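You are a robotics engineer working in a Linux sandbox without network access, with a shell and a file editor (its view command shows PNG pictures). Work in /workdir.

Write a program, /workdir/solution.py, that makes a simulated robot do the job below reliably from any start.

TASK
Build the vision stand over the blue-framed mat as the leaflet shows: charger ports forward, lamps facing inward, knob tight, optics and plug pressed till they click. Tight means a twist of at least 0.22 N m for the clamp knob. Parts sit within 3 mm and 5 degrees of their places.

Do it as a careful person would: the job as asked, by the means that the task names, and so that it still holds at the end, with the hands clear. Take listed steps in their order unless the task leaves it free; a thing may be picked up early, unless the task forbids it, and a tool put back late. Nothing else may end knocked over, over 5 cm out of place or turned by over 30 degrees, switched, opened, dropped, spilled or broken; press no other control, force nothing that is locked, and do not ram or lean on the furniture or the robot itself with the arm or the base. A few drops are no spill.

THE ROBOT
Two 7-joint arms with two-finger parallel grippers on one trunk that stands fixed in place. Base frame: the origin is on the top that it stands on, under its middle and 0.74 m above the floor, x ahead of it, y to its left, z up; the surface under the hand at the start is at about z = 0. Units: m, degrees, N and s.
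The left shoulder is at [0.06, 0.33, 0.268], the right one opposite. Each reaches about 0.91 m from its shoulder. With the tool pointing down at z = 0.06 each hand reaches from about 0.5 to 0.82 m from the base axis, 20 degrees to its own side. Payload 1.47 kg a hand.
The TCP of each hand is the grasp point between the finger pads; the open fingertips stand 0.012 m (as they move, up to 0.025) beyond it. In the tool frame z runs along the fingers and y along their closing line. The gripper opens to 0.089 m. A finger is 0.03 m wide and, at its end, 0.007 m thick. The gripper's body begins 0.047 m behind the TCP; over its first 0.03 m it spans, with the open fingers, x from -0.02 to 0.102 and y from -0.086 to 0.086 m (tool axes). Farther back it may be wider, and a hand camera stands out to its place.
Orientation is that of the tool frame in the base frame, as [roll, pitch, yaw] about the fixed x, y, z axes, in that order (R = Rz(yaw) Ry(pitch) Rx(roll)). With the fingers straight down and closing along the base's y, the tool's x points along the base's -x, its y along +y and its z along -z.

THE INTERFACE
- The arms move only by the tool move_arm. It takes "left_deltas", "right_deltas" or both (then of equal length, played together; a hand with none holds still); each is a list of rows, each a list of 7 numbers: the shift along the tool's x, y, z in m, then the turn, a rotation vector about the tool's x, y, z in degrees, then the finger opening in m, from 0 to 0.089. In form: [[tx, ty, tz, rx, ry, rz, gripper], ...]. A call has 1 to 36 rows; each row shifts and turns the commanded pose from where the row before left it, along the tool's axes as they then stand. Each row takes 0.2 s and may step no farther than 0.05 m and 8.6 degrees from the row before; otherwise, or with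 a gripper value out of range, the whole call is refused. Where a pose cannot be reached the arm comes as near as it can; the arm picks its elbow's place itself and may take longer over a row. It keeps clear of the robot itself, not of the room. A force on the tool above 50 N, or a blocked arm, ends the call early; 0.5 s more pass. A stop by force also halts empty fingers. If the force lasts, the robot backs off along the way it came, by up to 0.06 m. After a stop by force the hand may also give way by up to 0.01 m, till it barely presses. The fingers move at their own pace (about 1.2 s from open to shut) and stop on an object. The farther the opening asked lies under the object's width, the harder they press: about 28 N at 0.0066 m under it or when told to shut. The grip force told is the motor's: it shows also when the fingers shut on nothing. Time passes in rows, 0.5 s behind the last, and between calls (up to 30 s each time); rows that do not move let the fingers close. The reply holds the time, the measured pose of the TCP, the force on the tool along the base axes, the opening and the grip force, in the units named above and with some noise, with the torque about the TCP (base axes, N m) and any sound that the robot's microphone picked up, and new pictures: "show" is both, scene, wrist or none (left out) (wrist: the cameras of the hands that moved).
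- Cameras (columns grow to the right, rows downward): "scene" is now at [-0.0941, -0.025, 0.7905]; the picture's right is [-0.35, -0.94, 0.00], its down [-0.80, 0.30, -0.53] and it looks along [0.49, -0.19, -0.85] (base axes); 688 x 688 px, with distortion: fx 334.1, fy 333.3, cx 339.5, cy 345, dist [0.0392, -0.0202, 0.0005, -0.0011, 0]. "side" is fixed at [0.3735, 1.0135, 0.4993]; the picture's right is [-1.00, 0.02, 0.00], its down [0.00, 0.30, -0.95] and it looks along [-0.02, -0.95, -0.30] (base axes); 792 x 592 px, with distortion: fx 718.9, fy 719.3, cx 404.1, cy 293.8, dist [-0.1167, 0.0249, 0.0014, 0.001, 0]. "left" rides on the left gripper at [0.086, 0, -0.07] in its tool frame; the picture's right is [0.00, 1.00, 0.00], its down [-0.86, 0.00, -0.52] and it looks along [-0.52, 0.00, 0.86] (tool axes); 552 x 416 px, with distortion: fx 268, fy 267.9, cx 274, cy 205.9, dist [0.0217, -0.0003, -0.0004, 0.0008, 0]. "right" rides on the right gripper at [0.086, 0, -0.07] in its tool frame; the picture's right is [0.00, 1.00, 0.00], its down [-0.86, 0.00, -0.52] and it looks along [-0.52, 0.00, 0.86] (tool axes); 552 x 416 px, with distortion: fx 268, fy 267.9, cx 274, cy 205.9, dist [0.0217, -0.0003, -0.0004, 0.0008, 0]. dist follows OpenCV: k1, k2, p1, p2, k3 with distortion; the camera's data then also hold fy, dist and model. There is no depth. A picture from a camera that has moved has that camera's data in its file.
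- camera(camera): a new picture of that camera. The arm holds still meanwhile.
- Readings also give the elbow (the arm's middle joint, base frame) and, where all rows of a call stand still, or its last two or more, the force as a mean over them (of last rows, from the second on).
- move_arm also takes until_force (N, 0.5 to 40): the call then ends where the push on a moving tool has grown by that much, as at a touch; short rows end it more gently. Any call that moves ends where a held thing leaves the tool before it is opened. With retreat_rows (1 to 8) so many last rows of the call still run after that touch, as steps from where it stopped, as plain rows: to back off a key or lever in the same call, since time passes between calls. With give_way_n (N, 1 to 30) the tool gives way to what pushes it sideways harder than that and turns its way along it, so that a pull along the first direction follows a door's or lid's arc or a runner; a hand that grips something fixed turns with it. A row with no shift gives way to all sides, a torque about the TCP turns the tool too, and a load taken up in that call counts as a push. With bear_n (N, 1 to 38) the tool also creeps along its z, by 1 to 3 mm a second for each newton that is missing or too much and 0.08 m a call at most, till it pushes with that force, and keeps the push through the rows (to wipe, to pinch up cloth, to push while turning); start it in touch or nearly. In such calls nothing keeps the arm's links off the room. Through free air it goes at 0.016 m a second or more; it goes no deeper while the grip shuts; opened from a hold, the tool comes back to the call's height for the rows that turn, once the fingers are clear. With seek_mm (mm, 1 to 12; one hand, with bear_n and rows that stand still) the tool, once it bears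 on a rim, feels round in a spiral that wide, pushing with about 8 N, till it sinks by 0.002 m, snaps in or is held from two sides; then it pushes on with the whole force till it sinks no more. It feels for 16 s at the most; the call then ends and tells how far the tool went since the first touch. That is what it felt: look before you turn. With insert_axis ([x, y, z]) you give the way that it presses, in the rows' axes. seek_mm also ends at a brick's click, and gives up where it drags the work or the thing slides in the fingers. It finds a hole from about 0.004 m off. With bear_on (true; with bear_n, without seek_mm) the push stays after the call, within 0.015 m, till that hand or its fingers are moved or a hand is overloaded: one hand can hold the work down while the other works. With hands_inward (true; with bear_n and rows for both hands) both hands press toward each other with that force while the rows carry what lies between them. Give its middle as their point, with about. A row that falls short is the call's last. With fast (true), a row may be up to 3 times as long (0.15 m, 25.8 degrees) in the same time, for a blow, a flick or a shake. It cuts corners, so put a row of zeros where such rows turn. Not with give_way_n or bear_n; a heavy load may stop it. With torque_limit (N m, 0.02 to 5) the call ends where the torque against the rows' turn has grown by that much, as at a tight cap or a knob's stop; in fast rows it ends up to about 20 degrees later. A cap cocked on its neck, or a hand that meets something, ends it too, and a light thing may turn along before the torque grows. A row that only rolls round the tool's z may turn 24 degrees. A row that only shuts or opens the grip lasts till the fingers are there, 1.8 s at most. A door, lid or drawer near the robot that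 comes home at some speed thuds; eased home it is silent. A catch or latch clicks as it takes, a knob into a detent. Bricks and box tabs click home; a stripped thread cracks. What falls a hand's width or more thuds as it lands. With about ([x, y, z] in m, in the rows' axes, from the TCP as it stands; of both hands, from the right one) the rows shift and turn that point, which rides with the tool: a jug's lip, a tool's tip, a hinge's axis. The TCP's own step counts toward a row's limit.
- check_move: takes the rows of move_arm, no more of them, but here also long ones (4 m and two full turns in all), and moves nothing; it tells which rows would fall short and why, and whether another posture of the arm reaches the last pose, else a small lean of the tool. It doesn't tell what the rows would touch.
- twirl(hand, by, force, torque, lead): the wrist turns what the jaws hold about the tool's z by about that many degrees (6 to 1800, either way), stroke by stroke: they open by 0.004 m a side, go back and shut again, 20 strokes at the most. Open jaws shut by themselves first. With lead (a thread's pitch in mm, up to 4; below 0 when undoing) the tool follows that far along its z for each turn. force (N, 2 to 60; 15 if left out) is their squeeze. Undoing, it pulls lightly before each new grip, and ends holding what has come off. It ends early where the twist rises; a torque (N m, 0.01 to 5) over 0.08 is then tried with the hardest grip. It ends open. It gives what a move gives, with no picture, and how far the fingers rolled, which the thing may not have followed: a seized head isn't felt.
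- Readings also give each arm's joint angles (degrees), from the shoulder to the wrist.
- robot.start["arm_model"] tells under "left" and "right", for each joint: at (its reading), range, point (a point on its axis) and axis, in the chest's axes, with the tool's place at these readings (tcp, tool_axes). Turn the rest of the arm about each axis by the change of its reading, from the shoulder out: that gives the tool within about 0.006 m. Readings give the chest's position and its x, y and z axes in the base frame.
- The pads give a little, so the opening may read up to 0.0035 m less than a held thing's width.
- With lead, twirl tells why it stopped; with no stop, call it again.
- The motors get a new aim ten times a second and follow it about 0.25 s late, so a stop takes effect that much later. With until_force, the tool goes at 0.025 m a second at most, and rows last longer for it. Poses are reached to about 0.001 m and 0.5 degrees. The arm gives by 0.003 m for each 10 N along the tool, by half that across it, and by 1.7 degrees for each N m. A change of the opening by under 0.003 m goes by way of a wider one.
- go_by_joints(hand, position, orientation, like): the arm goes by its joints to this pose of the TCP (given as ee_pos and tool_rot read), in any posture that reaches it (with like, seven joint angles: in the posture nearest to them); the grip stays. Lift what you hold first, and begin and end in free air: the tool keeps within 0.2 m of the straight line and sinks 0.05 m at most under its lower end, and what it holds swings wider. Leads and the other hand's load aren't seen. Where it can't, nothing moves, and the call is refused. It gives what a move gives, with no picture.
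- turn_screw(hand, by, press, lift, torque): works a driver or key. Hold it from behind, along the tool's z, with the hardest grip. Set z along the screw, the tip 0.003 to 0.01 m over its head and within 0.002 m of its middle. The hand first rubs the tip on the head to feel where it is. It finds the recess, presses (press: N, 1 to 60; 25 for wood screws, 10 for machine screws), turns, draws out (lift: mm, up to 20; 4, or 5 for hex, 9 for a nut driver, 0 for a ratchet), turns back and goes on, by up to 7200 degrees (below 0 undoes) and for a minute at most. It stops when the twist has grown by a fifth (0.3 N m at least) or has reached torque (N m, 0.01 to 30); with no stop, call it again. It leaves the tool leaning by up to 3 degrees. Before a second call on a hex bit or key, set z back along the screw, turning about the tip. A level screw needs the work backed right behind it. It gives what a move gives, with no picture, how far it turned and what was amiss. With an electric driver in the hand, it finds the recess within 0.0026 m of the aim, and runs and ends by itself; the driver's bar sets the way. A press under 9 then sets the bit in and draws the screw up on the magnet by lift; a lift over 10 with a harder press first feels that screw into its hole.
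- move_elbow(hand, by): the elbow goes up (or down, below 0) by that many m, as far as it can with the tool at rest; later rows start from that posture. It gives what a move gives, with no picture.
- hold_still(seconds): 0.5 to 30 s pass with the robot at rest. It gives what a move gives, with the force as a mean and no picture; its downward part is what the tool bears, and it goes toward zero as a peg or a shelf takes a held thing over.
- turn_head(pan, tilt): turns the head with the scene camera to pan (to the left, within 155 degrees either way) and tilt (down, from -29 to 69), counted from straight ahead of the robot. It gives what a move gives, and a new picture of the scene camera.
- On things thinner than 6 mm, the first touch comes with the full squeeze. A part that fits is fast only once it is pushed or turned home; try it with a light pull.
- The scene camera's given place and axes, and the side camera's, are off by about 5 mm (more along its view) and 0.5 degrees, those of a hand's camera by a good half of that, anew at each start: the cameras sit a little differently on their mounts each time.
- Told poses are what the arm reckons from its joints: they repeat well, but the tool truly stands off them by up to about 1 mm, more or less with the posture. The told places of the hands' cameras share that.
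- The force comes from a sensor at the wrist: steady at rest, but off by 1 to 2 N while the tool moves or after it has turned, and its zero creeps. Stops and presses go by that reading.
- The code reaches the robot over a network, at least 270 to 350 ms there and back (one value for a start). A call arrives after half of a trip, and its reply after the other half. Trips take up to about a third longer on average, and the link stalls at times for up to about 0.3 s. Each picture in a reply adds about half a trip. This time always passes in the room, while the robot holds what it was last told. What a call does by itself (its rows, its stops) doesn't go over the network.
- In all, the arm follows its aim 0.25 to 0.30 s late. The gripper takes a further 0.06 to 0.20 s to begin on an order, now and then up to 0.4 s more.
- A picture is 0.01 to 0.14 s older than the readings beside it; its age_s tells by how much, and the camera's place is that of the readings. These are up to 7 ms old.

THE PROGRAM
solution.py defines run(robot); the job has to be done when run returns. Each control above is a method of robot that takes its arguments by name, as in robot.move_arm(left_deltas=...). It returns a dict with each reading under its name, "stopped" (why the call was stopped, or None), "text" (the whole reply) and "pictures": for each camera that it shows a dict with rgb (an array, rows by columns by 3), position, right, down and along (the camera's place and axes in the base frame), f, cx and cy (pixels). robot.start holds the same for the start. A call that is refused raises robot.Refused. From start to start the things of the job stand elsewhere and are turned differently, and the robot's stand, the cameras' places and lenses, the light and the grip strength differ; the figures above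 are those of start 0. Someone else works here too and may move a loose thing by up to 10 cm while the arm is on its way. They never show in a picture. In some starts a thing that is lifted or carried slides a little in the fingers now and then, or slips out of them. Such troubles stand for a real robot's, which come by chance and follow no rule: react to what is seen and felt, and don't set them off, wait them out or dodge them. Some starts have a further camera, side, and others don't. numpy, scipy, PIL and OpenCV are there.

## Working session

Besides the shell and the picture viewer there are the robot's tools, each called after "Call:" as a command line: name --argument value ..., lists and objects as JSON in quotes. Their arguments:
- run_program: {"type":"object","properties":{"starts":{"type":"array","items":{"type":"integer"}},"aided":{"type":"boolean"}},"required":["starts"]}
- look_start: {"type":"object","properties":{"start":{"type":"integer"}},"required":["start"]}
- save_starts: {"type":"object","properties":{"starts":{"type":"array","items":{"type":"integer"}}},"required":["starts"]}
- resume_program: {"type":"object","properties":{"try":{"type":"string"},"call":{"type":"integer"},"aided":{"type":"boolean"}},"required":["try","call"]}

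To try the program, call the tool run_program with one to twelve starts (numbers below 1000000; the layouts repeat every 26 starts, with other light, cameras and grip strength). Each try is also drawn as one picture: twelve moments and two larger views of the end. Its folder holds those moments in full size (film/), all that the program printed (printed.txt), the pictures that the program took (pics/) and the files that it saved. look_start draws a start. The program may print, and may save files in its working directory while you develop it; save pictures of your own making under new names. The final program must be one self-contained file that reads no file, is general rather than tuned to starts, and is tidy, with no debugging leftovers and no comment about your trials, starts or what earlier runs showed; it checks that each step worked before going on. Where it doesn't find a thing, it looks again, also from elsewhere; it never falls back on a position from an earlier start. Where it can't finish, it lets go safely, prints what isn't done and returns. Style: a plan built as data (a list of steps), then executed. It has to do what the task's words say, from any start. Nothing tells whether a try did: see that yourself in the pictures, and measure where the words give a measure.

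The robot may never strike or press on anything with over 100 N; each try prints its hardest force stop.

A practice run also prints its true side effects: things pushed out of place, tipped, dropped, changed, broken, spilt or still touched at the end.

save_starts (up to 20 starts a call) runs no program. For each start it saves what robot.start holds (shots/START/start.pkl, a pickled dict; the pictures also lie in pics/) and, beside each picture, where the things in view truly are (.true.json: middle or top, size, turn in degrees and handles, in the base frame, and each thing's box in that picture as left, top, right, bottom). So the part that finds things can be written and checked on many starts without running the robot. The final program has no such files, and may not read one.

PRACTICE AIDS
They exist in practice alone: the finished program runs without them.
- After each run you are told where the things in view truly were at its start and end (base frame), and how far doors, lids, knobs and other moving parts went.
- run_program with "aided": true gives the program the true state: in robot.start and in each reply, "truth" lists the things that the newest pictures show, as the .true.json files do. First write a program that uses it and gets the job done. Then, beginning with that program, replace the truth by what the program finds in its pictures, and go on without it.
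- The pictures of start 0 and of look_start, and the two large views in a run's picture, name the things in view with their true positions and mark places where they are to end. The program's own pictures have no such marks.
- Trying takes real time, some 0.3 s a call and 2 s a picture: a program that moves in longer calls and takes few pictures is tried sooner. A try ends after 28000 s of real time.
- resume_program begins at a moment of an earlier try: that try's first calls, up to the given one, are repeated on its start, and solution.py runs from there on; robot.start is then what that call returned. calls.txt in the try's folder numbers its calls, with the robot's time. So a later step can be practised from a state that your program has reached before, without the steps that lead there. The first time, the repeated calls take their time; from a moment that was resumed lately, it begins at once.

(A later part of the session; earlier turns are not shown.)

```bash
cd /workdir && cat src/35_parts.py src/36_kit.py src/40_picture.py
```

```text
# ---------------------------------------------------------------- the kit

DECK = 16 * MM
PEG_HOLES = {'black': (62, -62), 'yellow': (62, 62), 'green': (-62, -62), 'red': (-62, 62)}
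PLATE = Shape(
    Prism((239.6, 219.6), -16, -0.5, 'grey', (25, 0), 5),
    Prism((112, 112), -0.2, 0, 'blue'), Prism((68, 68), -0.2, 0),
    *(rod(20.8, -0.2, 0, colour, at) for colour, at in PEG_HOLES.items()),
    *(rod(9, -13, 0, at=at) for at in PEG_HOLES.values()),
    Prism((17.2, 11.2), -13, -0.5, at=(0, 93)), Prism((17.2, 11.2), -13, -0.5, at=(0, -93)),
    Prism((47.6, 53.6), -0.5, 41.5, 'dark', (113, 0)), Prism((31, 31), -0.5, 40, at=(113, 0)),
    Prism((34, 34), 39.5, 41.5, at=(113, 0)),
    rod(6, -0.5, 4.5, 'any', (18, 0)), rod(6, -0.5, 4.5, 'any', (-18, 0)), spacing=3)

# The furniture of the workplace, in the base plate's frame: x away from the robot, origin on the mat.
LEAFLET = Shape(Prism((300, 424), -30, 0, 'any'), spacing=5)
RACK = Shape(Prism((240, 88), 0, 14, 'any', corner=5), spacing=4)
FURNITURE = [
    (RACK, shift(-0.005, 0.19, -DECK)),
    (LEAFLET, shift(0.208, 0, -DECK) @ turn(EY, -58) @ shift(0.15)),
    (Shape(Prism((60, 400), 0, 130, 'any'), spacing=8), shift(0.335, 0, -DECK)),
    (Shape(Prism((130, 300), 0, 60, 'any', (-120, 50)), Prism((180, 400), 0, 70, 'any'),
           Prism((130, 360), 0, 180, 'any', (20, 20)), Prism((80, 360), 0, 320, 'any', (50, 20)), spacing=8),
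     shift(0.3, 0.59, -DECK)),
]
WALL = shift(0.41)
TABLE_LOW, TABLE_HIGH = np.array([-0.39, -0.335]), np.array([0.39, 0.48])


@dataclass(eq=False)
class Kind:
    """A kind of part. Its shape stands on z = 0, turned as it is in the finished stand."""
    name: str
    colour: str
    sides: int  # In how many turns about its upright axis it is the same; 0 if it is round.
    handle: Prism  # Where the pads may bear on it.
    shape: Shape

    @cached_property
    def patch(self):
        """The points that show the kind's colour."""
        points, normals, colours = self.shape.skin
        return points[(colours == self.colour) & (normals[:, 2] > -0.5)]

    def attitudes(self, tilts):
        """Rotations that cover the ways in which the part can lie at these tilts."""
        step = 15 if self.shape.radius > 0.035 else 30
        period = 360 // self.sides if self.sides else 1
        return np.array([turn(EZ, yaw) @ turn(EY, tilt) @ turn(EZ, roll) for tilt in tilts
                         for yaw in range(0, 360 if tilt % 180 else period, step)
                         for roll in range(0, period if tilt % 180 else 1, 30)])


PEGS = {colour: Kind(f'{colour} peg', colour, 0, rod(16, 12, 29.5), Shape(
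    rod(8, 0, 12, 'grey'), rod(16, 12, 29.5, colour), spacing=1.5)) for colour in PEG_HOLES}
NEST = Kind('part nest', 'dark', 2, Prism((62, 60), 0, 16), Shape(
    Prism((62, 60), 0, 16, 'dark'), Prism((53, 55), 8, 16), rod(8.2, 0, 8, at=(18, 0)), rod(8.2, 0, 8, at=(-18, 0))))
CHARGER = Kind('charger', 'white', 1, Prism((50, 52), 4, 30, corner=7), Shape(
    Prism((50, 52), 0, 4, 'any', corner=7), Prism((50, 52), 4, 26.5, 'blue', corner=7),
    Prism((50, 52), 26.5, 30, 'white', corner=7),
    prints=[Prism((6, 30), 29, 31, 'line', (3, 0)), Prism((4, 16), 29, 31, 'line', (-7, 0)),
            *(Prism((2, 8), 6, 21, 'grey', (-25, y)) for y in (-10, 10))]))
LAMP = Kind('side lamp', 'orange', 1, Prism((54, 16), 40.3, 63.7, corner=1.5), Shape(
    Prism((16, 10), 0, 12, 'any'), Prism((20, 14), 12, 40.3, 'dark', corner=1),
    Prism((54, 15.8), 40.3, 63.7, 'orange', corner=1.5), Prism((47, 0.4), 43.7, 60.3, 'grey', (0, 8.1))))
COLUMN = Kind('column', 'line', 4, Prism((30, 30), 100, 129.7), Shape(
    Prism((30, 30), 0, 129.7, 'grey'), Prism((30.2, 6), 2, 128, 'line'), Prism((6, 30.2), 2, 128, 'line'),
    Prism((20, 20), 129.7, 146.5, 'grey'), rod(7.6, 146.5, 168.5, 'any')))
BOOM = Kind('camera arm', 'blue', 1, Prism((40, 39.4), 0, 11.2, at=(-40, 0)), Shape(
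    Prism((65.4, 65.4), 0, 11.2, 'blue', (-113, 0)), Prism((61, 39.2), 0, 11.2, 'blue', (-50, 0)),
    Prism((39.4, 39.4), 0, 18.2, 'blue'), rod(51.6, 0, 11.2, at=(-113, 0)), rod(12.4, 0, 11.2, at=(-48, 0)),
    Prism((21.8, 21.8), 0, 18.2)))
COLLAR = Kind('clamp collar', 'brass', 0, rod(26, 0, 10), Shape(
    rod(26, 0, 10, 'brass'), rod(9.2, 0, 10), rod(12.6, 9, 10), spacing=1.5))
KNOB = Kind('clamp knob', 'red', 0, rod(34, 5, 22), Shape(
    rod(28, 0, 5, 'red'), rod(34, 5, 22, 'red'), rod(8.6, 0, 22), spacing=1.5))
PIN = Kind('purple pin', 'purple', 0, rod(17, 16, 37.5), Shape(
    rod(12, 0, 16, 'brass'), rod(17, 16, 24, 'purple'), rod(17, 24, 29, 'brass'), rod(17, 29, 37.5, 'purple'),
    spacing=1.5))
RING = Kind('ring light', 'white', 0, rod(58, 15.5, 27), Shape(
    rod(50, 0, 15.5, 'grey'), rod(58, 15.5, 18.5, 'grey'), rod(58, 18.5, 24, 'dark'), rod(58, 24, 27, 'white'),
    rod(31, 0, 27)))
LENS = Kind('lens', 'dark', 0, rod(36, 22, 36), Shape(
    rod(30, 0, 12, 'dark'), rod(30, 12, 14.5, 'grey'), rod(30, 14.5, 22, 'dark'), rod(36, 22, 36, 'dark'),
    rod(25, 36, 41.7, 'grey')))
CAMERA = Kind('camera', 'yellow', 0, rod(44, 6, 37), Shape(
    rod(44, 0, 6, 'dark'), rod(44, 6, 14, 'yellow'), rod(44, 14, 18, 'dark'), rod(44, 18, 37, 'yellow'),
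    rod(11.5, 25, 37), rod(26, 0, 6)))
PLUG = Kind('radio plug', 'green', 0, rod(14, 19, 33), Shape(
    rod(10, 0, 9, 'grey'), rod(16, 9, 19, 'grey'), rod(14, 19, 33, 'green'), rod(10.4, 33, 35, 'green'), spacing=1.5))


# ---------------------------------------------------------------- the plan

@dataclass(eq=False)
class Step:
    """One step of the leaflet: a part goes straight down to its seat on its host."""
    kind: Kind
    host: Kind | None  # None is the base plate.
    seat: tuple  # x, y and z in mm, then the turn in degrees, in the host's frame.
    depth: float  # How many mm above its seat the part can first meet the host.
    finish: str = 'rest'

    def goal(self, host):
        return host.T @ pose(np.array(self.seat[:3]) * MM) @ turn(EZ, self.seat[3])


PLAN = [
    *(Step(PEGS[colour], None, (*hole, -12, 0), 12) for colour, hole in PEG_HOLES.items()),
    Step(NEST, None, (0, 0, 0, 0), 4.5),
    Step(CHARGER, NEST, (0, 0, 8, 0), 8),
    Step(LAMP, None, (0, 93, -12, 180), 12),
    Step(LAMP, None, (0, -93, -12, 0), 12),
    Step(COLUMN, None, (113, 0, 0, 0), 41.5),
    Step(BOOM, COLUMN, (0, 0, 130, 0), 17),
    Step(COLLAR, COLUMN, (0, 0, 149, 0), 20),
    Step(KNOB, COLUMN, (0, 0, 159, 0), 10, 'screw'),
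    Step(PIN, BOOM, (-48, 0, -4, 0), 16),
    Step(RING, BOOM, (-113, 0, -3.5, 0), 15.5, 'click'),
    Step(LENS, RING, (0, 0, 5, 0), 22, 'click'),
    Step(CAMERA, LENS, (0, 0, 36, 0), 6, 'click'),
    Step(PLUG, CAMERA, (0, 0, 28, 0), 9, 'click'),
]
KIT = [step.kind for step in PLAN]


# ---------------------------------------------------------------- pictures

HUES = {'red': (-12, 7), 'orange': (13, 28), 'brass': (31, 47), 'yellow': (39, 58),
        'green': (105, 145), 'blue': (210, 245), 'purple': (260, 290)}
COLOURS = [*HUES, 'dark', 'white', 'grey', 'line', 'black', 'thing']
GAMMA = 2.2


def ramp(value, zero, one):
    return np.clip((value - zero) / (one - zero), 0, 1)


def camera_pose(data):
    axes = np.array([data['right'], data['down'], data['along']]).T
    return pose(data['position'], Rotation.from_matrix(axes).as_matrix())


@dataclass(eq=False)
class Mount:
    """How far a camera truly sits from its told place, in its own axes."""
    error: np.ndarray = field(default_factory=pose)


class Picture:
    """An undistorted picture, with its camera and the pieces of the robot that may block it."""

    def __init__(self, data, mount, spheres=np.zeros((0, 4)), fingers=None):
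        self.K = np.array([[data['f'], 0, data['cx']], [0, data.get('fy', data['f']), data['cy']], [0, 0, 1]])
        self.size = data['rgb'].shape[1::-1]
        lookup = cv2.initUndistortRectifyMap(self.K, np.array(data.get('dist', [0] * 5), float), None,
                                             self.K, self.size, cv2.CV_32FC1)
        self.rgb = cv2.remap(np.asarray(data['rgb'], np.uint8), *lookup, cv2.INTER_CUBIC,
                             borderMode=cv2.BORDER_REPLICATE)
        self.told = camera_pose(data)
        self.mount, self.spheres, self.fingers = mount, spheres, fingers

    @property
    def T(self):
        return self.told @ self.mount.error

    @property
    def eye(self):
        return self.T[:3, 3]

    def project(self, points, T=np.eye(4)):
        """Pixels of points that are given in the frame T."""
        seen = apply(inverse(self.T) @ T, points) @ self.K.T
        return seen[..., :2] / np.maximum(seen[..., 2:], 1e-6)

    def rays(self, pixels):
        return unit(np.insert(pixels, 2, 1.0, -1) @ np.linalg.inv(self.K).T) @ self.T[:3, :3].T

    def within(self, pixels, border=3):
        return np.all((pixels > border) & (pixels < np.array(self.size) - 1 - border), -1)

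    def pixel_size(self, point):
        return np.linalg.norm(point - self.eye) / self.K[0, 0]

    @staticmethod
    def sample(image, pixels):
        """The image's values at an array (rows, columns, 2) of pixels."""
        return cv2.remap(image, np.clip(pixels, -9, 9999).astype(np.float32), None, cv2.INTER_LINEAR)

    @cached_property
    def open_view(self):
        """1 where no piece of the robot is in the way, else 0."""
        cell = 4
        pixels = np.stack(np.meshgrid(*(np.arange(0, n, cell) + 1.5 for n in self.size)), -1)
        rays = self.rays(pixels.reshape(-1, 2))
        way, radius = self.spheres[:, :3] - self.eye, self.spheres[:, 3] + 2 * MM
        ahead = rays @ way.T
        blocked = np.any((ahead > 0) & (np.sum(way ** 2, 1) - ahead ** 2 < radius ** 2), 1)
        if self.fingers:
            blocked |= self.fingers.hides(self.eye + 0.2 * rays, self.eye, 1.5 * MM)
        clear = (~blocked).reshape(pixels.shape[:2]).astype(np.uint8)
        return cv2.resize(clear, None, fx=cell, fy=cell, interpolation=cv2.INTER_NEAREST)

    def shows(self, points, bodies=(), masked=True):
        """Which of the points lie in the picture, hidden neither by the robot nor by the bodies.

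        Unless masked, points that lie in front of the fingers count as well.
        """
        pixels = self.project(points)
        seen = self.within(pixels)
        columns, rows = pixels[seen].astype(int).T
        seen[seen] = self.open_view[rows, columns] > 0 if masked else ~self.fingers.hides(points[seen], self.eye, MM)
        for body in bodies:
            if seen.any():
                seen[seen] = ~body.hides(points[seen], self.eye, -0.7 * MM)
        return seen

    @cached_property
    def smooth(self):
        return cv2.GaussianBlur(self.rgb.astype(np.float32), (0, 0), 0.7)

    @cached_property
    def light(self):
        """The picture in linear light, in which a blurred edge keeps its place."""
        return cv2.GaussianBlur((self.rgb / np.float32(255)) ** GAMMA, (0, 0), 0.6)

    @cached_property
    def colours(self):
        """For each of COLOURS, how well each pixel matches it, from 0 to 1."""
        value = self.smooth.max(2)
        plain = (np.ptp(self.smooth, axis=2) < 0.2 * value) & (value > 50) & (value < 240) & (self.open_view > 0)
        sample = self.smooth[plain][::7] if plain.sum() > 500 else np.full((1, 3), 150.0)
        rgb = (self.smooth / np.median(sample / sample.mean(1, keepdims=True), 0)).astype(np.float32)
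        value = rgb.max(2)
        hue = cv2.cvtColor(rgb, cv2.COLOR_RGB2HSV)[..., 0]
        vivid = ramp(np.ptp(rgb, axis=2) / (value + 20), 0.18, 0.34)
        maps = [vivid * ramp(abs(wrap(hue - (a + b) / 2)) - (b - a) / 2, 4, 0) for a, b in HUES.values()]
        usual = cv2.medianBlur(np.where(plain, value, np.median(sample)).clip(1, 255).astype(np.uint8), 101)

        def around(operation, reach):
            window = 2 * int(reach * self.K[0, 0] * max(-self.T[2, 2], 0.6) / max(self.eye[2], 0.1)) + 1
            return cv2.morphologyEx(value, operation, np.ones((window, window), np.uint8)) + 1

        dark = ramp(value / np.minimum(usual, around(cv2.MORPH_CLOSE, 0.04)), 0.68, 0.5)
        white = ramp(value / np.maximum(usual, around(cv2.MORPH_OPEN, 0.04)), 1.08, 1.22)
        line = ramp(value / around(cv2.MORPH_CLOSE, 0.008), 0.85, 0.7)
        black = dark * ramp(value / around(cv2.MORPH_CLOSE, 0.015), 0.75, 0.55)
        maps += [(1 - vivid) * share for share in (dark, white, 1 - 0.8 * dark, line, black)]
        return np.array(maps + [np.maximum(vivid, black)], np.float16)

    @cached_property
    def grain(self):
        """Which way the edges run near each pixel, as a complex number at twice their angle."""
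        dx, dy = (cv2.Sobel(self.smooth, cv2.CV_32F, *order) / 4 for order in ((1, 0), (0, 1)))
        squares = np.sum((dy - 1j * dx) ** 2, 2) / (self.smooth.max(2) + 25) ** 2
        return ndimage.gaussian_filter(squares, 0.9) / (ndimage.gaussian_filter(abs(squares), 0.9) + 0.006)

    def edges_along(self, pixels, normals, reach):
        """Search along each normal in half pixels: how far off the edge at each step is, and its contrast."""
        steps = np.arange(-reach - 1.5, reach + 1.51, 0.5)
        line = pixels[:, None] + steps[:, None] * normals[:, None]
        left, middle, right = (self.sample(self.light, line + k * (normals @ [[0, 1], [-1, 0]])[:, None])
                               for k in (-1, 0, 1))
        profile = (left + middle + right) / 3
        slope = np.linalg.norm(profile[:, 4:] - profile[:, :-4], axis=2)
        before, here, after = slope[:, :-2], slope[:, 1:-1], slope[:, 2:]
        aligned = ramp(np.linalg.norm(right - left, axis=2)[:, 3:-3] / (here + 1e-6), 0.8, 0.4)
        shown = profile ** (1 / GAMMA)
        contrast = np.linalg.norm(shown[:, 5:-1] - shown[:, 1:-5], axis=2) / (shown[:, 3:-3].max(2) + 0.1)
        bend = np.minimum(before - 2 * here + after, -1e-9)
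        return (steps[3:-3] + np.clip(0.25 * (before - after) / bend, -0.25, 0.25),
                contrast * aligned * (here >= before) * (here > after))


# ---------------------------------------------------------------- fitting shapes to edges

class Match:
    """A body's edge points, paired with the nearest edges in one picture."""

    def __init__(self, body, picture, reach, others=(), masked=True):
        points, tangents, bounding, colours = body.shape.edges(apply(inverse(body.T), picture.eye))
        pixels = picture.project(points, body.T)
        along = picture.project(points + MM * tangents, body.T) - pixels
        seen = picture.shows(apply(body.T, points), others, masked)
        self.picture, self.points, self.bounding, self.colours = picture, points[seen], bounding[seen], colours[seen]
        self.pixels, self.normals = pixels[seen], unit(along[seen]) @ [[0, -1], [1, 0]]
        self.length = np.minimum(np.linalg.norm(along[seen], axis=1) * body.shape.spacing / MM, 4) / 4
        self.length *= np.where(self.bounding, 1, 0.5)
        offsets = contrasts = np.zeros((0, 1))
        if seen.any():
            offsets, contrasts = picture.edges_along(self.pixels, self.normals, reach)
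        best = np.arange(len(offsets)), np.argmax(np.sqrt(contrasts) * np.exp(-0.7 * (offsets / reach) ** 2), 1)
        self.offset, self.contrast = offsets[best], contrasts[best]
        self.weights = self.length * ramp(self.contrast, 0.05, 0.35)
        self.strengths = self.length[:, None] * ramp(contrasts, 0.04, 0.4)

    def travel(self, T):
        """By how many pixels each point moves along its normal if the body goes to T."""
        return np.sum((self.picture.project(self.points, T) - self.pixels) * self.normals, 1)

    def misses(self, T):
        """By how many pixels each point misses its edge if the body stands at T."""
        return self.travel(T) - self.offset


def slopes(function, x):
    first = function(x)
    return first, np.array([(function(x + 1e-5 * way) - first) / 1e-5 for way in np.eye(len(x))]).T


def solve(misses, weights, start, spread, tolerance):
    """Robust least squares, with each unknown drawn toward zero within its spread."""
    x, spread = np.array(start, float), np.array(spread, float)
    first, J = slopes(misses, x)
    change = np.zeros(len(x))
    for _ in range(8):
        w = weights / (1 + ((first + J @ change) / tolerance) ** 2) ** 2
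        change = -np.linalg.solve(J.T * w @ J + np.diag(spread ** -2), J.T * w @ first + x / spread ** 2)
    return x + change


def sweep(travel, strengths, spread):
    """The small step, of many that are tried, that lays the points on the strongest edges."""
    _, J = slopes(travel, np.zeros(len(spread)))
    random, best = np.random.default_rng(0), np.zeros((1, len(spread)))
    for scale, blur in ((1, 3), (0.4, 2), (0.15, 1.5)):
        table = ndimage.gaussian_filter1d(np.pad(strengths, ((0, 0), (9, 9))), blur)
        steps = np.r_[best, random.choice(best, 300) + scale * spread * random.normal(size=(300, len(spread)))]
        columns = np.clip(2 * J @ steps.T + table.shape[1] / 2, 0, table.shape[1] - 1).astype(int)
        scores = np.take_along_axis(table, columns, 1).sum(0) * (1 - 0.02 * np.sum((steps / spread) ** 2, 1))
        best = steps[np.argsort(-scores, kind='stable')[:6]]
    return best[0]


def fit(body, pictures, spread, others=(), reaches=(3, 2, 2), search=0, axes=np.eye(3), masked=True):
    """The pose at which the body's edges meet those in the pictures, after a search that many pixels wide.

    The spread tells how far it may go: mm along, then degrees about, each of the axes.
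    """
    spread = np.r_[np.array(spread[:3]) * MM, np.radians(spread[3:])] + 1e-9
    pivot = pose(body.middle, axes)

    def moved(x):
        return pivot @ nudge(x) @ inverse(pivot) @ body.T

    x = np.zeros(6)
    if search:
        matches = [Match(body, picture, search, others, masked) for picture in pictures]
        x = sweep(lambda x: np.concatenate([m.travel(moved(x)) for m in matches]),
                  np.vstack([m.strengths.reshape(-1, 4 * search + 1) for m in matches]), spread)
    for reach in reaches:
        matches = [Match(Body(body.shape, moved(x)), picture, reach, others, masked) for picture in pictures]
        x = solve(lambda x: np.concatenate([m.misses(moved(x)) for m in matches]),
                  np.concatenate([m.weights for m in matches]), x, spread, 0.6 * reach)
    return moved(x)


def edge_support(body, pictures, others=(), masked=True):
    """The share of the body's outline along which the pictures show an edge; each of its colours has a say."""
    pieces = []
    for picture in pictures:
        match, near = Match(body, picture, 3, others, masked), max(1, 0.8 * MM / picture.pixel_size(body.middle))
        pieces.append((match.length * match.bounding, match.colours,
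                       ramp(abs(match.offset), near + 1, near) * ramp(match.contrast, 0.04, 0.16)))
    length, colours, found = map(np.concatenate, zip(*pieces))
    groups = length * (colours == np.unique(colours)[:, None])
    say = groups.sum(1) ** 0.7
    shares = (groups @ found + 1) / (groups.sum(1) + 2)
    return np.exp((say @ np.log(shares) - 1) / (say.sum() + 0.3))
```

```bash
cd /workdir && cat src/45_search.py src/46_find.py
```

```text
# ---------------------------------------------------------------- finding shapes by colour

def directions(count):
    """Unit vectors spread evenly over the sphere."""
    z = 1 - (2 * np.arange(count) + 1) / count
    angle = np.arange(count) * np.pi * (3 - np.sqrt(5))
    return np.c_[np.sqrt(1 - z * z) * np.cos(angle), np.sqrt(1 - z * z) * np.sin(angle), z]


def fair_picks(colours, count):
    """Indices spread over all points, of which those with a rare colour get more than their share."""
    weights = np.cumsum(np.sum(colours == colours[:, None], 1) ** -0.55)
    return np.searchsorted(weights, (np.arange(count) * 0.618034 + 0.1) % 1 * weights[-1])


class Stencil:
    """Points on a shape that should show its colours, points beside it that should not, and its edges."""
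    ways = directions(160)

    def __init__(self, shape):
        picks = fair_picks(shape.skin[2][::3], 90) * 3
        points, normals, colours = (values[picks] for values in shape.skin)
        rim, a, b, rim_colours = (values[fair_picks(shape.creases[3], 30)] for values in shape.creases)
        halo = np.r_[points[::2] + 3.5 * MM * normals[::2], rim + 2.5 * MM * (a + b)]
        halo_colours = np.r_[colours[::2], rim_colours]
        telling = ~np.isin(halo_colours, ('any', 'grey'))
        halo, halo_colours = halo[telling], halo_colours[telling]
        points, normals, colours = (values[colours != 'any'] for values in (points, normals, colours))
        self.middle, self.rim = points[colours != 'grey'].mean(0), thinned(shape.creases[0], 4 * MM)
        self.points = np.insert(np.r_[points, halo], 3, 1, 1).T.astype(np.float32)
        self.colours = np.array([COLOURS.index(name) for name in np.r_[colours, halo_colours]])
        groups = np.r_[colours, ['halo'] * len(halo)]
        self.groups = (groups[:, None] == np.r_[np.unique(colours), ['halo']]).astype(np.float32)
        self.weights = np.array([np.r_[np.maximum(normals @ way - 0.1, 0) * ~shape.hides(points, 9 * way),
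                                       ~shape.hides(halo - way, 9 * way, 1.5 * MM)]
                                 for way in self.ways], np.float32)
        self.edges = np.array([self.outline(shape, way) for way in self.ways], np.float32)

    @staticmethod
    def outline(shape, way):
        """Short pieces of the shape's outline as seen from that way, each as both its ends."""
        points, tangents, bounding, colours = shape.edges(9 * way)
        picks = np.flatnonzero(bounding)[fair_picks(colours[bounding], 44)]
        return np.insert(np.r_[points[picks], (points + MM * tangents)[picks]], 3, 1, 1).T

    @staticmethod
    def lookup(picture, poses, points):
        """Where the points fall in the picture, as complex numbers and as indices, and whether they show."""
        u, v, depth = np.moveaxis((picture.K @ inverse(picture.T)[:3] @ poses).astype(np.float32) @ points, 1, 0)
        (columns, rows), depth = picture.size, np.maximum(depth, 1e-3)
        u, v = u / depth + 0.5, v / depth + 0.5
        inside = (u > 1) & (u < columns) & (v > 1) & (v < rows)
        index = (v.astype(np.int32) * columns + u.astype(np.int32)) * inside
        return u + 1j * v, index, inside & (picture.open_view.take(index) > 0)

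    def match(self, poses, pictures):
        """How well the colours, and how well the edges, match at each of the poses (n, 4, 4), from 0 to 1."""
        middles = poses[:, :3, :3] @ self.middle + poses[:, :3, 3]
        matched, seen, expected = np.zeros((3, len(poses), self.groups.shape[1]))
        edges, edges_seen = 0, 1e-6
        for picture in pictures:
            way = np.einsum('nji,nj->ni', poses[:, :3, :3], picture.eye - middles)
            nearness, way = 1 / np.linalg.norm(way[0]), np.argmax(way @ self.ways.T, 1)
            _, index, shown = self.lookup(picture, poses, self.points)
            weights = self.weights[way] * shown
            expected = np.maximum(expected, nearness * (self.weights @ self.groups)[way])
            seen += nearness * (weights @ self.groups)
            index = index + self.colours * picture.open_view.size
            matched += nearness * (weights * picture.colours.take(index) @ self.groups)
            pixels, index, shown = (np.split(values, 2, 1) for values in self.lookup(picture, poses, self.edges[way]))
            along = pixels[1] - pixels[0] + 1e-6
            agreement = ramp((picture.grain.take(index[0]) * along.conj() / along).real, 0.2, 0.85)
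            edges += nearness * np.sum(shown[0] * agreement, 1)
            edges_seen += nearness * np.maximum(shown[0].sum(1), 8)
        share = matched / np.maximum(seen, 0.6 * expected + 1e-6)
        say = np.sqrt(expected[:, :-1]) + 1e-6
        inside = (np.sum(say * np.sqrt(share[:, :-1]), 1) / say.sum(1)) ** 2
        return inside * (1 - 0.8 * share[:, -1]), edges / edges_seen

    def scores(self, poses, pictures):
        colours, edges = self.match(poses, pictures)
        return np.sqrt(colours) * (0.1 + edges)

    def standing(self, poses, heights):
        """The poses, raised or lowered till the shape's lowest point is at these heights."""
        poses = poses.copy()
        poses[..., 2, 3] += heights - self.lowest(poses)
        return poses

    def lowest(self, poses):
        return poses[..., 2, 3] + (poses[..., 2, :3] @ self.rim.T).min(-1)

    def climb(self, poses, pictures, spread, rounds=6, tries=40):
        """Improve each pose by shrinking random steps; the spread is in mm and degrees."""
        random = np.random.default_rng(0)
        spread = np.r_[np.array(spread[:3]) * MM, np.radians(spread[3:])]
        for shrink in 0.7 ** np.arange(rounds):
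            steps = random.normal(size=(tries, 6)) * spread * shrink
            steps[0] = 0
            middles = poses[:, :3, :3] @ self.middle + poses[:, :3, 3]
            tried = np.repeat(poses[:, None], tries, 1)
            tried[..., :3, :3] = Rotation.from_rotvec(steps[:, 3:]).as_matrix() @ tried[..., :3, :3]
            tried[..., :3, 3] = middles[:, None] + steps[:, :3] - tried[..., :3, :3] @ self.middle
            tried = self.standing(tried, self.lowest(poses)[:, None] + steps[:, 2])
            scores = self.scores(tried.reshape(-1, 4, 4), pictures).reshape(len(poses), tries)
            poses = tried[np.arange(len(poses)), scores.argmax(1)]
        return poses, scores.max(1)


stencil_of = cache(Stencil)


def agreement(pictures, colour, heights, places, cell):
    """A grid round the places, and for each of its points the share of the pictures that show the colour there."""
    (x0, y0), (x1, y1) = places[:, :2].min(0) - 0.06, places[:, :2].max(0) + 0.06
    grid = np.moveaxis(np.mgrid[x0:x1:cell, y0:y1:cell, 0:1], 0, -1)[:, :, 0] + np.mean(heights) * EZ
    total = seen = 0
    for picture in pictures:
        layers = np.dstack([picture.open_view, picture.colours[COLOURS.index(colour)]]).astype(np.float32)
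        depth = (grid - picture.eye) @ picture.T[:3, 2]
        for height in heights:
            onto = picture.K @ inverse(picture.T)[:3] @ [[0, cell, x0], [cell, 0, y0], [0, 0, height], [0, 0, 1]]
            clear, shown = cv2.split(cv2.warpPerspective(layers, onto, depth.shape[::-1],
                                                         flags=cv2.INTER_LINEAR | cv2.WARP_INVERSE_MAP))
            clear = clear * (depth > 0.05) * ramp(depth, 1.1, 0.3)
            total, seen = total + clear * shown, seen + clear
    return grid, total / (seen + 0.3)


def among(points, places):
    return cKDTree(places[:, :2]).query(points[:, :2])[0] < 0.025


def find_clutter(pictures, places):
    """Points over the places at which most pictures show a thing of any kind."""
    layers = [agreement(pictures, 'thing', [height], places, 4 * MM) for height in np.arange(4 * MM, 0.05, 5 * MM)]
    points = np.vstack([grid[share > 0.72] for grid, share in layers])
    return points[among(points, places)]


def colour_spots(pictures, colour, heights, pattern, places):
    """Where among the places the pictures agree best on that pattern of points in that colour, at those heights."""
    cell = 3 * MM
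    grid, share = agreement(pictures, colour, heights, places, cell)
    blur = 1 + 0.7 * pattern[:, :2].std() / cell
    bins = (np.arange(-int(6 * blur), int(6 * blur) + 2) - 0.5) * cell
    kernel = ndimage.gaussian_filter(np.histogram2d(*pattern[:, :2].T, bins)[0], 0.7)
    kernel -= 0.9 * ndimage.gaussian_filter(kernel, blur)
    spots = cv2.filter2D(share ** 2, -1, kernel / kernel.clip(0).sum())
    peaks = (spots == ndimage.maximum_filter(spots, 5)) & (spots > 0.01)
    peaks = grid[peaks][np.argsort(-spots[peaks])]
    return peaks[among(peaks, places)]


def find_plate(pictures):
    """The base plate, found by its blue frame and coloured rings, or None."""
    points, _, colours = PLATE.skin
    spots = colour_spots(pictures, 'blue', [DECK], points[colours == 'blue'], lattice((0, -0.7), (0.8, 0.7), 0.03))[:4]
    if not len(spots):
        return None
    poses = np.array([pose(spot) @ turn(EZ, yaw) for spot in spots for yaw in range(0, 360, 15)])
    poses, scores = stencil_of(PLATE).climb(poses, pictures, (12, 12, 0, 0, 0, 8), rounds=8)
    return Body(PLATE, poses[scores.argmax()]) if scores.max() > 0.3 else None


@dataclass(eq=False)
class Part(Body):
    """A part as it was seen, and how well the pictures bore it out."""
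    kind: Kind
    rating: float = 1.0

    @property
    def tilt(self):
        return angle_between(self.T[:3, 2], EZ)

    def at(self, T):
        return Part(self.shape, T, self.kind, self.rating)

    def collides(self, bodies):
        return any(np.mean(a.distance(b.cloud) < MM) > 0.3
                   for body in self.beside(bodies, 0) for a, b in ((self, body), (body, self)))

    def hover(self, bodies):
        """How far the part would drop till it met the table or one of the bodies; below zero if sunk in."""
        points = self.cloud
        drops = np.arange(-5 * MM, points[:, 2].min(), 0.5 * MM)
        met = np.zeros(len(drops), bool)
        for body in self.beside(bodies, 0.01):
            met |= np.mean(body.distance(points - drops[:, None, None] * EZ) < 0, 1) > 0.01
        return drops[met][0] * (not met[0]) if met.any() else points[:, 2].min()


def best_views(points, pictures, others, count=5):
    """The nearest pictures that show most of the points."""
    points = points[::len(points) // 25 + 1]
    nearest = sorted(pictures, key=lambda picture: np.linalg.norm(picture.eye - points.mean(0)))
    return list(itertools.islice((p for p in nearest if p.shows(points, others).mean() > 0.4), count))


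def rated(part, pictures, others):
    colour = stencil_of(part.shape).match(part.T[None], pictures)[0][0]
    edges = edge_support(part, pictures, others)
    sunk = [-body.distance(part.cloud).min() for body in part.beside(others, 0)
            if part.tilt > 1 or body.shape is not RACK]
    rests = ramp(max([abs(part.hover(others))] + sunk), 6 * MM, 2 * MM)
    part = Part(part.shape, part.T, part.kind, np.sqrt(colour) * edges * rests)
    part.info = (round(colour, 2), round(edges, 2), len(pictures))
    return part


def levelled(part, others):
    """The part set upright where it is, on the table or on what is under it."""
    part = part.at(pose(part.middle) @ turn(EZ, heading(part.T[:, 0])) @ pose(-part.shape.middle))
    return part.at(shift(z=-part.hover(others)) @ part.T)


def settle(part, pictures, others):
    """The part's pose made exact by the edges in the pictures that show it best."""
    pictures = best_views(part.cloud, pictures, others)
    if len(pictures) < 2:
        return Part(part.shape, part.T, part.kind, 0.0)
    others = part.beside(others, 0.12)
    if part.tilt < 1:
        part = levelled(part.at(fit(part, pictures, (3, 3, 3, 0, 0, 7), others, (3,), search=10)), others)
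        return rated(part.at(fit(part, pictures, (3, 3, 0.3, 0, 0, 8), others)), pictures, others)
    return rated(part.at(fit(part, pictures, (2, 2, 2, 9, 9, 9), others, (4, 3, 2, 2), search=8)), pictures, others)


def paint_match(part, pictures, others):
    """How well all that the pictures show of the part has the right colour, from 0 to 1."""
    points, normals, colours = (values[part.shape.skin[2] != 'any'] for values in part.shape.skin)
    points, normals = apply(part.T, points), normals @ part.T[:3, :3].T
    layers = np.array([COLOURS.index(colour) for colour in colours])
    matched = total = 0
    for picture in pictures:
        weights = np.sum(unit(picture.eye - points) * normals, 1) - 0.15
        seen = np.flatnonzero(weights > 0)
        seen = seen[picture.shows(points[seen], others + [part])]
        columns, rows = np.round(picture.project(points[seen])).astype(int).T
        matched += weights[seen] @ picture.colours[layers[seen], rows, columns]
        total += weights[seen].sum()
    return matched / (total + 1)


def oriented(part, pictures, others):
    """The part in that quarter turn about its own axis which suits its edges and its prints best."""
    if part.kind.sides not in (1, 2):
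        return part
    pictures, others = best_views(part.cloud, pictures, others), part.beside(others, 0.12)
    turns = [part]
    if np.ptp((part.shape.high - part.shape.low)[:2]) < 5 * MM:
        turns.append(settle(part.at(part.T @ turn(EZ, 90)), pictures, others))
    options = [(edge_support(turned, pictures, others), turned.at(turned.T @ turn(EZ, half)))
               for turned in turns for half in (0, 180)]
    sc = sorted(edges + 3 * paint_match(turned, pictures, others) for edges, turned in options)
    best = max(options, key=lambda option: option[0] + 3 * paint_match(option[1], pictures, others))[1]
    best.margin = sc[-1] - sc[-1 - part.kind.sides]
    return best


def supports(point, bodies):
    """The heights at which a part near the point may rest."""
    raised = any(body.distance(np.r_[point[:2], DECK / 2][None])[0] < 5 * MM for body in bodies)
    return (0, DECK / 3, DECK) if raised else (0,)


def sightings(kind, pictures, places, others, upright):
    """The best guesses at where a part of this kind stands upright, or lies in some other way."""
    stencil, middle, size = stencil_of(kind.shape), kind.patch.mean(0), np.ptp(kind.patch, axis=0)
    attitudes = kind.attitudes([0] if upright else [50, 90, 120, 180]) @ pose(-middle)
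    pattern = np.vstack([apply(T, kind.patch[::len(attitudes)]) for T in attitudes])
    reach = 2 * MM + size.max() / 10
    offsets = lattice((-reach, -reach), (reach + MM, reach + MM), reach / (1 + reach // 0.006)) if upright else [0]
    spots = []
    for support in (0, DECK):
        heights = support + (middle[2] if upright else size.min() / 2)
        heights = heights + size[2] * (np.linspace(-0.4, 0.4, 6) if upright and size[2] > 0.05 else np.zeros(1))
        some = colour_spots(pictures, kind.colour, heights, pattern, places)
        spots.extend(some[np.all([body.distance(some) > 2 * MM for body in others], 0)][:14 if upright else 8])
    starts = []
    for spot in thinned(np.reshape(spots, (-1, 3)), 0.012):
        if near := best_views(spot + 4 * MM * directions(9), pictures, others, 4):
            poses = np.vstack([stencil.standing(pose(spot + offset) @ attitudes, support)
                               for offset in offsets for support in supports(spot, others)])
            scores = stencil.scores(poses, near)
            starts.append((scores.max(), poses[np.argsort(-scores)[:3 if upright else 8]], near))
    spread = (3, 3, 1.5, 0, 0, 8) if upright else (2.5, 2.5, 0.7, 9, 9, 14)
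    guesses = [guess for _, poses, near in sorted(starts, key=lambda start: -start[0])[:7]
               for guess in zip(*stencil.climb(poses, near, spread, rounds=7, tries=30))]
    found = []
    for T, score in sorted(guesses, key=lambda guess: -guess[1]):
        part = Part(kind.shape, T, kind)
        twins = sum(np.linalg.norm(part.middle - other.middle) < 0.01 for other in found)
        if score > 0.3 and len(found) < 5 and twins < 2 and not part.collides(others):
            found.append(settle(part, pictures, others))
    return found


def find_parts(kinds, pictures, places, others):
    """The parts of these kinds that the pictures show at the places, apart from the other bodies."""
    def choose(guesses, least):
        chosen = []
        for part in sorted(guesses, key=lambda part: -part.rating * (1 if part.tilt < 1 else 0.8)):
            wanted = kinds.count(part.kind) > sum(other.kind is part.kind for other in chosen)
            if wanted and part.rating > least and not part.collides(chosen):
                chosen.append(part)
        return chosen

    guesses = [part for kind in set(kinds) for part in sightings(kind, pictures, places, others, True)]
    sure = choose(guesses, 0.55)
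    for kind in set(kinds):
        if kinds.count(kind) > sum(part.kind is kind for part in sure):
            guesses += sightings(kind, pictures, places, others + sure, True)
            guesses += sightings(kind, pictures, places, others + sure, False)
    return choose(guesses, 0.2)
```

```bash
cd /workdir && cat src/50_motion.py src/60_bench.py
```

```text
# ---------------------------------------------------------------- moving the arms

REST = np.array([-115.0, -30, 0, 125, 0, 85, 0])


class Trouble(Exception):
    """Something that was tried did not work."""


class Room:
    """What an arm must keep off: all below a floor, the wall behind the table, and a cloud of points."""

    def __init__(self, points, wall, floor):
        self.points, self.wall, self.floor = points, wall, floor
        self.tree = cKDTree(points)

    def distance(self, points, limit):
        nearest = np.minimum(self.tree.query(points, distance_upper_bound=limit)[0], limit)
        return np.min([nearest, points[..., 2] - self.floor, -apply(inverse(self.wall), points)[..., 0]], 0)

    def near(self, point, reach):
        return self.points[self.tree.query_ball_point(point, reach)]


def gaps(a, b):
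    """The gap between each sphere of a (n, i, 4) and each of b (n, j, 4)."""
    squares = (np.sum(a[..., :3] ** 2, -1)[..., None] + np.sum(b[..., :3] ** 2, -1)[..., None, :]
               - 2 * a[..., :3] @ transposed(b[..., :3]))
    return np.sqrt(np.maximum(squares, 0)) - a[..., 3, None] - b[..., None, :, 3]


@cache
def sparse_cloud(shape):
    return thinned(np.r_[shape.creases[0], shape.skin[0]], 14 * MM)


class Arm:
    """One arm: its readings, its clearances and its moves."""
    SELF_GAP, NEIGHBOUR_GAP, ROOM_GAP, TOOL_GAP = 14 * MM, 42 * MM, 20 * MM, 14 * MM
    PACE = np.array([1.0, 1.0, 0.8, 0.8, 0.6, 0.6, 0.4])
    MAY_MEET = (LIMB_LINKS[:, None] - LIMB_LINKS >= 3) | ((LIMB_LINKS[:, None] == 6) & (LIMB_LINKS == 4))

    def __init__(self, robot, name):
        self.robot, self.name = robot, name
        self.chain = Chain(robot.start['arm_model'][name], robot.start['chest position'])
        self.foot = Body(ARM_FOOT, pose(self.chain.shoulder * [1, 1, 0]))
        self.mount = Mount()
        self.other = None
        self.load = None
        self.opening = OPEN
        self.reckoning = pose()
        self.read(robot.start)
        self.waiting = self.spheres(self.q)[0]

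    def read(self, reply):
        position, angles, self.q, self.force, self.torque = (
            np.array(reply[f'{self.name}_{key}'], float)
            for key in ('ee_pos', 'tool_rot', 'joint angles', 'contact_force', 'ft_torque'))
        self.told = pose(position, Rotation.from_euler('xyz', angles, degrees=True).as_matrix())
        self.width = reply[f'{self.name}_gripper_width']
        return reply

    @property
    def T(self):
        """The tool's pose, in agreement with the place told for its camera in the last picture."""
        return self.told @ self.reckoning

    def picture(self, *poses):
        """Go straight through the poses, if any, and take a picture at rest."""
        if poses:
            self.glide(*poses)
        data = self.play(self.still(1), show='wrist')['pictures'][self.name]
        self.reckoning = inverse(self.told) @ camera_pose(data) @ inverse(HAND_CAMERA)
        spheres = np.r_[self.spheres(self.q)[0, LIMB_LINKS < 5], self.neighbours]
        return Picture(data, self.mount, spheres, Body(fingers_shape(round(self.width, 3)), self.T))

    # Clearances

    def spheres(self, q):
        origins, axes = self.chain.frames(q)
        middles = origins[:, LIMB_LINKS] + np.einsum('nkij,kj->nki', axes[:, LIMB_LINKS], LIMB_BEADS[:, :3])
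        return np.insert(middles, 3, LIMB_BEADS[:, 3], 2)

    @property
    def neighbours(self):
        """The mast, and the other arm where it waits while this one works."""
        return np.r_[self.other.waiting, MAST_BEADS]

    def limb_slack(self, q, room):
        """For each posture, how much more room the links have than they need."""
        own = self.spheres(q)
        limbs = own[:, (LIMB_LINKS > 0) & (LIMB_LINKS < 6)]
        return np.min([gaps(own, own)[:, self.MAY_MEET].min(1) - self.SELF_GAP,
                       gaps(own, self.neighbours).min((1, 2)) - self.NEIGHBOUR_GAP,
                       (room.distance(limbs[..., :3], 0.09) - limbs[..., 3]).min(1) - self.ROOM_GAP], 0)

    def tool_slack(self, positions, rotations, room, opening=None, load=None):
        """For each tool pose, how much more room the gripper and its load have than they need."""
        points = sparse_cloud(gripper_shape(round(opening or self.width, 2)))
        load = load or self.load
        if load:
            points = np.r_[points, apply(load.T, sparse_cloud(load.shape))]
        points = points @ transposed(rotations) + positions[..., None, :]
        return room.distance(points, 0.03).min(-1) - self.TOOL_GAP

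    def slack(self, q, room):
        origins, axes = self.chain.frames(q)
        return np.minimum(self.limb_slack(q, room), self.tool_slack(origins[:, 6], axes[:, 6], room))

    def choose_posture(self, poses, room, near=None):
        """A posture at the first pose from which the tool can go on through the others.

        Gives it with a measure of its awkwardness, or None.
        """
        near = self.q if near is None else near
        options = self.chain.postures(poses[-1], 7.0)
        if not len(options):
            return None
        slack = self.limb_slack(options, room)
        ends = np.minimum(options - self.chain.low, self.chain.high - options)
        awkward = (2 * ramp(slack, 0.02, 0) + np.sum(ramp(ends, 20, 0) ** 2, 1) + ramp(options[:, 3], 55, 25)
                   + 0.5 * ramp(abs(options[:, 1]), 12, 0) + 0.5 * ramp(abs(options[:, 5]), 15, 0)
                   + 2 * ramp(options[:, 3], 155, 172) + 2 * ramp(options[:, 1], -55, -90)
                   + ramp(abs(options[:, 0]), 115, 160) + np.sum((options[:, [2, 4]] / 120) ** 2, 1))
        travel = np.linalg.norm((options - near) * self.PACE, axis=1) / 250
        for index in [i for i in np.argsort(awkward + travel) if slack[i] > 0][:12:2]:
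            path = [options[index]]
            for T in poses[-2::-1]:
                path.append(self.chain.follow(path[-1], T))
                if path[-1] is None or abs(path[-1] - path[-2]).max() > 50:
                    break
            else:
                if self.limb_slack(np.array(path), room).min() > 0:
                    return path[-1], awkward[index]
        return None

    # Moves through free air

    def route(self, goal, room):
        """Postures that lead to the goal along clear straight lines of the joints, or None."""
        floor = np.minimum(self.slack(np.array([self.q, goal]), room) - MM, 0)

        def clear(a, b):
            line = np.linspace(a, b, 2 + int(np.linalg.norm((b - a) * self.PACE) / 2))
            nearness = [ramp(np.linalg.norm((line - end) * self.PACE, axis=1), 25, 8) for end in (self.q, goal)]
            needed = np.min(floor[:, None] * nearness, 0)
            return all(np.all(self.slack(line[part], room) >= needed[part])
                       for part in (slice(len(line) // 2 % 5, None, 5), slice(None)))

        def raised(q):
            higher = self.chain.follow(q, shift(z=0.1) @ self.chain.forward(q))
            return [[q]] + ([[q, higher]] if higher is not None and clear(q, higher) else [])

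        def nearest(tree, q):
            return min(tree, key=lambda branch: np.linalg.norm((branch[-1] - q) * self.PACE))

        def shortened(path):
            if len(path) == 1:
                return []
            skip = next(i for i in range(len(path) - 1, 0, -1) if i == 1 or clear(path[0], path[i]))
            return [path[skip]] + shortened(path[skip:])

        if clear(self.q, goal):
            return [goal]
        trees = raised(self.q), raised(goal)
        for out, back in itertools.product(*trees):
            if len(out + back) > 2 and clear(out[-1], back[-1]):
                return shortened(out + back[::-1])
        random = np.random.default_rng(0)
        for count in range(300):
            aim = self.q + random.random() * (goal - self.q)
            aim[1:6] += random.random() * (REST[1:6] - aim[1:6])
            aim = np.clip(aim + random.normal(size=7) * (6 + count / 12), self.chain.low + 15, self.chain.high - 15)
            if self.slack(aim, room)[0] < 0:
                continue
            branches = [nearest(tree, aim) for tree in trees]
            reached = [clear(branch[-1], aim) for branch in branches]
            if all(reached):
                return shortened(branches[0] + [aim] + branches[1][::-1])
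            for tree, branch in itertools.compress(zip(trees, branches), reached):
                tree.append(branch + [aim])
        return None

    def legs(self, a, b):
        """Cut a line of the joints into legs on which the tool keeps near a straight line."""
        tcp = self.chain.frames(np.linspace(a, b, 9))[0][:, 6]
        bulge = np.linalg.norm(tcp - np.linspace(tcp[0], tcp[-1], 9), axis=1).max()
        if bulge < 0.12 and tcp[:, 2].min() > min(tcp[0, 2], tcp[-1, 2]) - 0.03:
            return [b]
        return self.legs(a, (a + b) / 2) + self.legs((a + b) / 2, b)

    def swing(self, q):
        """Go to a posture by the joints or, if that is refused, along the tool's path."""
        T = self.chain.forward(q)
        angles = Rotation.from_matrix(T[:3, :3]).as_euler('xyz', degrees=True)
        try:
            reply = self.read(self.robot.go_by_joints(
                hand=self.name, position=T[:3, 3].tolist(), orientation=angles.tolist(), like=q.tolist()))
        except self.robot.Refused:
            line = np.linspace(self.q, q, 2 + int(abs(q - self.q).max() / 12))
            return self.glide(*map(self.chain.forward, line[1:]), step=0.04, swing=8.0)
        if reply['stopped']:
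            raise Trouble(f'the {self.name} arm was stopped: {reply["stopped"]}')

    def travel(self, goal, room):
        """Go to a posture by a clear route, which is planned anew where the arm has strayed from it."""
        for _ in range(4):
            route = self.route(goal, room)
            if route is None:
                break
            for q in [q for a, b in itertools.pairwise([self.q] + route) for q in self.legs(a, b)][:-1]:
                self.swing(q)
                if abs(self.spheres(q) - self.spheres(self.q)).max() > 0.03:
                    break
            else:
                return self.swing(goal)
        raise Trouble(f'the {self.name} arm has no clear way')

    def park(self, room):
        if abs(self.q - REST).max() > 20:
            self.travel(REST, room)
        self.waiting = self.spheres(self.q)[0]

    # Straight moves

    def rows(self, *poses, step=0.02, swing=6.0):
        """Rows that lead from where the tool is through the poses."""
        rows = []
        for a, b in itertools.pairwise((self.T, *poses)):
            distance, angle = apart(a, b)
            count = int(max(1, np.ceil(distance / step), np.ceil(angle / swing)))
            whole = step_of(inverse(a) @ b)
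            for i in range(count):
                row = step_of(inverse(nudge(whole * i / count)) @ nudge(whole * (i + 1) / count))
                rows.append([*row[:3].tolist(), *np.degrees(row[3:]).tolist(), self.opening])
        return rows

    def still(self, count):
        return [[0.0] * 6 + [self.opening]] * count

    def play(self, rows, **options):
        for first in range(0, len(rows), 36):
            reply = self.read(self.robot.move_arm(**{f'{self.name}_deltas': rows[first:first + 36]}, **options))
            if reply['stopped']:
                break
        return reply

    def glide(self, *poses, **pace):
        reply = self.play(self.rows(*poses, **pace))
        if reply['stopped'] or 'out of reach' in reply['text']:
            raise Trouble(f'the {self.name} arm fell short: {reply["stopped"] or "out of reach"}')

    def grip(self, opening):
        self.opening = float(np.clip(opening, 0, OPEN))
        return self.play(self.still(1))


# ---------------------------------------------------------------- the workplace as seen

def views(target, distance, azimuths, slants):
    """Camera poses that look at the target toward these azimuths, slanted so far from straight down."""
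    return [pose(target) @ turn(EZ, azimuth + 90) @ turn(EX, 180 - slant) @ shift(z=-distance)
            for slant in slants for azimuth in azimuths]


class Bench:
    """Both arms, and what is known of the workplace."""

    def __init__(self, robot):
        self.robot = robot
        self.arms = left, right = Arm(robot, 'left'), Arm(robot, 'right')
        left.other, right.other = right, left
        self.plate = self.active = None
        self.loose, self.built, self.overview = [], {}, []
        self.things = np.zeros((0, 3))

    def furniture(self):
        return ([Body(shape, self.plate.T @ T) for shape, T in FURNITURE]
                + [Body(MAST_FOOT, pose())] + [arm.foot for arm in self.arms])

    def bodies(self):
        return [self.plate] + self.furniture() + self.loose + list(self.built.values())

    def others(self, part):
        return [body for body in self.bodies() if body is not part]

    def clutter(self):
        """The points of things that are none of the known bodies."""
        known = cKDTree(np.vstack([body.cloud[:, :2] for body in self.bodies()]))
        return self.things[known.query(self.things[:, :2])[0] > 7 * MM]

    def floor(self, load=None):
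        """The height under which a loose part may be anywhere."""
        held = [load] + [arm.load for arm in self.arms]
        kinds = {step.kind for step in PLAN if step not in self.built} - {part.kind for part in held if part}
        return max([0.07] + [kind.shape.high[2] + 6 * MM for kind in kinds])

    def room(self, floor=None):
        return Room(np.vstack([body.cloud for body in self.bodies()]), self.plate.T @ WALL, floor or self.floor())

    def look(self, eyes, arms=None, ease=1.0):
        """A picture from the first of these camera poses that one of the arms takes with ease, or None."""
        room = self.room()
        for eye in eyes:
            T = eye @ inverse(HAND_CAMERA)
            if self.arms[0].tool_slack(T[:3, 3], T[:3, :3], room, OPEN) < 0:
                continue
            options = [(*posture, arm) for arm in arms or self.handicaps if (posture := arm.choose_posture([T], room))]
            for q, awkward, arm in sorted(options, key=lambda o: o[1] + 0.4 * (o[2] is not self.active)):
                if awkward < ease:
                    try:
                        self.use(arm).travel(q, room)
                    except Trouble:
                        continue
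                    return arm.picture()
        return None

    def use(self, arm):
        arm.other.park(self.room())
        self.active = arm
        return arm

    def table_points(self):
        """A grid over the part of the table where loose things can be."""
        grid = np.mgrid[TABLE_LOW[0]:TABLE_HIGH[0]:0.02, TABLE_LOW[1]:TABLE_HIGH[1]:0.02, 0:1].reshape(3, -1).T
        points = apply(self.plate.T, grid[(grid[:, 0] < 0.2) | (abs(grid[:, 1]) > 0.21)])
        return points[np.all([body.distance(points) > 0 for body in self.furniture()], 0)]

    def explore(self, pictures, points, interest):
        """Take the picture that adds most to what the pictures show of the points."""
        for picture in pictures:
            near = ramp(np.linalg.norm(points - picture.eye, axis=1), 0.55, 0.35)
            framed = picture.within(picture.project(points))
            interest = interest * (1 - near * (0.25 * framed + 0.4 * picture.shows(points, self.furniture())))
        targets = thinned(points[interest > 0.3 * interest.max()], 0.1)
        eyes = [eye for target in targets for eye in views(target, 0.33, range(0, 360, 45), (15, 35))]

        def gain(eye):
            x, y, z = apply(inverse(eye), points).T
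            framed = (abs(x) < 0.95 * z) & (y > -0.7 * z) & (y < 0.3 * z)
            fresh = min(np.linalg.norm(eye[:3, 3] - picture.eye) for picture in pictures)
            return interest @ (framed * ramp(np.sqrt(x * x + y * y + z * z), 0.55, 0.35)) * ramp(fresh, 0, 0.15)

        return self.look(sorted(eyes, key=gain, reverse=True))

    def calibrate(self, arm, pictures):
        """Find how the arm's camera sits on its mount, and where the plate is, from views all round it."""
        matches = []
        for picture in pictures:
            poses, _ = stencil_of(PLATE).climb(self.plate.T[None], [picture], (6, 6, 0, 0, 0, 1.5))
            alone = fit(Body(PLATE, poses[0]), [picture], (9, 9, 9, 2, 2, 2), reaches=(6, 4, 2, 2))
            matches.append(Match(Body(PLATE, alone), picture, 2))
        level = shift(*self.plate.T[:2, 3], DECK) @ turn(EZ, heading(self.plate.T[:, 0]))

        def misses(x):
            arm.mount.error = nudge(x[:6])
            return np.concatenate([match.misses(level @ nudge(x[6:])) for match in matches])

        x, weights = np.zeros(12), np.concatenate([match.weights for match in matches]) / 20
        for tolerance in (20, 5, 1, 1):
            x = solve(misses, weights, x, [4 * MM] * 3 + [0.01] * 3 + [0.1, 0.1, 0.5 * MM, 1e-3, 1e-3, 0.1], tolerance)
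        self.plate = Body(PLATE, level @ nudge(x[6:]))
        return np.median(abs(misses(x)))

    def survey(self):
        """Find the plate, calibrate the cameras of both hands on it, and find the loose parts."""
        self.plate = find_plate([Picture(self.robot.start['pictures'][name], Mount()) for name in ('scene', 'left', 'right')])
        self.handicaps = {}
        for arm in self.arms:
            middle = self.plate.T[:3, 3]
            azimuths = heading(middle - self.use(arm).chain.shoulder) + np.array([0, -20, 20, -40, 40])
            pictures = [self.look(views(middle, 0.32, azimuths + aside, (slant, slant + 10, slant - 10)), [arm])
                        for aside, slant in ((-80, 25), (0, 42), (80, 25), (170, 15))]
            pictures = [picture for picture in pictures if picture]
            if len(pictures) >= 3:
                self.calibrate(arm, pictures)
                self.overview += pictures
                self.handicaps[arm] = 0.0
        places = self.table_points()
        x, y, _ = apply(inverse(self.plate.T), places).T
        for _ in range(10):
            self.overview.append(self.explore(self.overview, places, ramp(y, 0.48, 0.36) * ramp(x, -0.4, -0.3)))
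        self.things = find_clutter(self.overview, places)
        self.loose = find_parts(KIT, self.overview, places, self.bodies())
        self.loose = [oriented(part, self.overview, self.others(part)) for part in self.loose]
```

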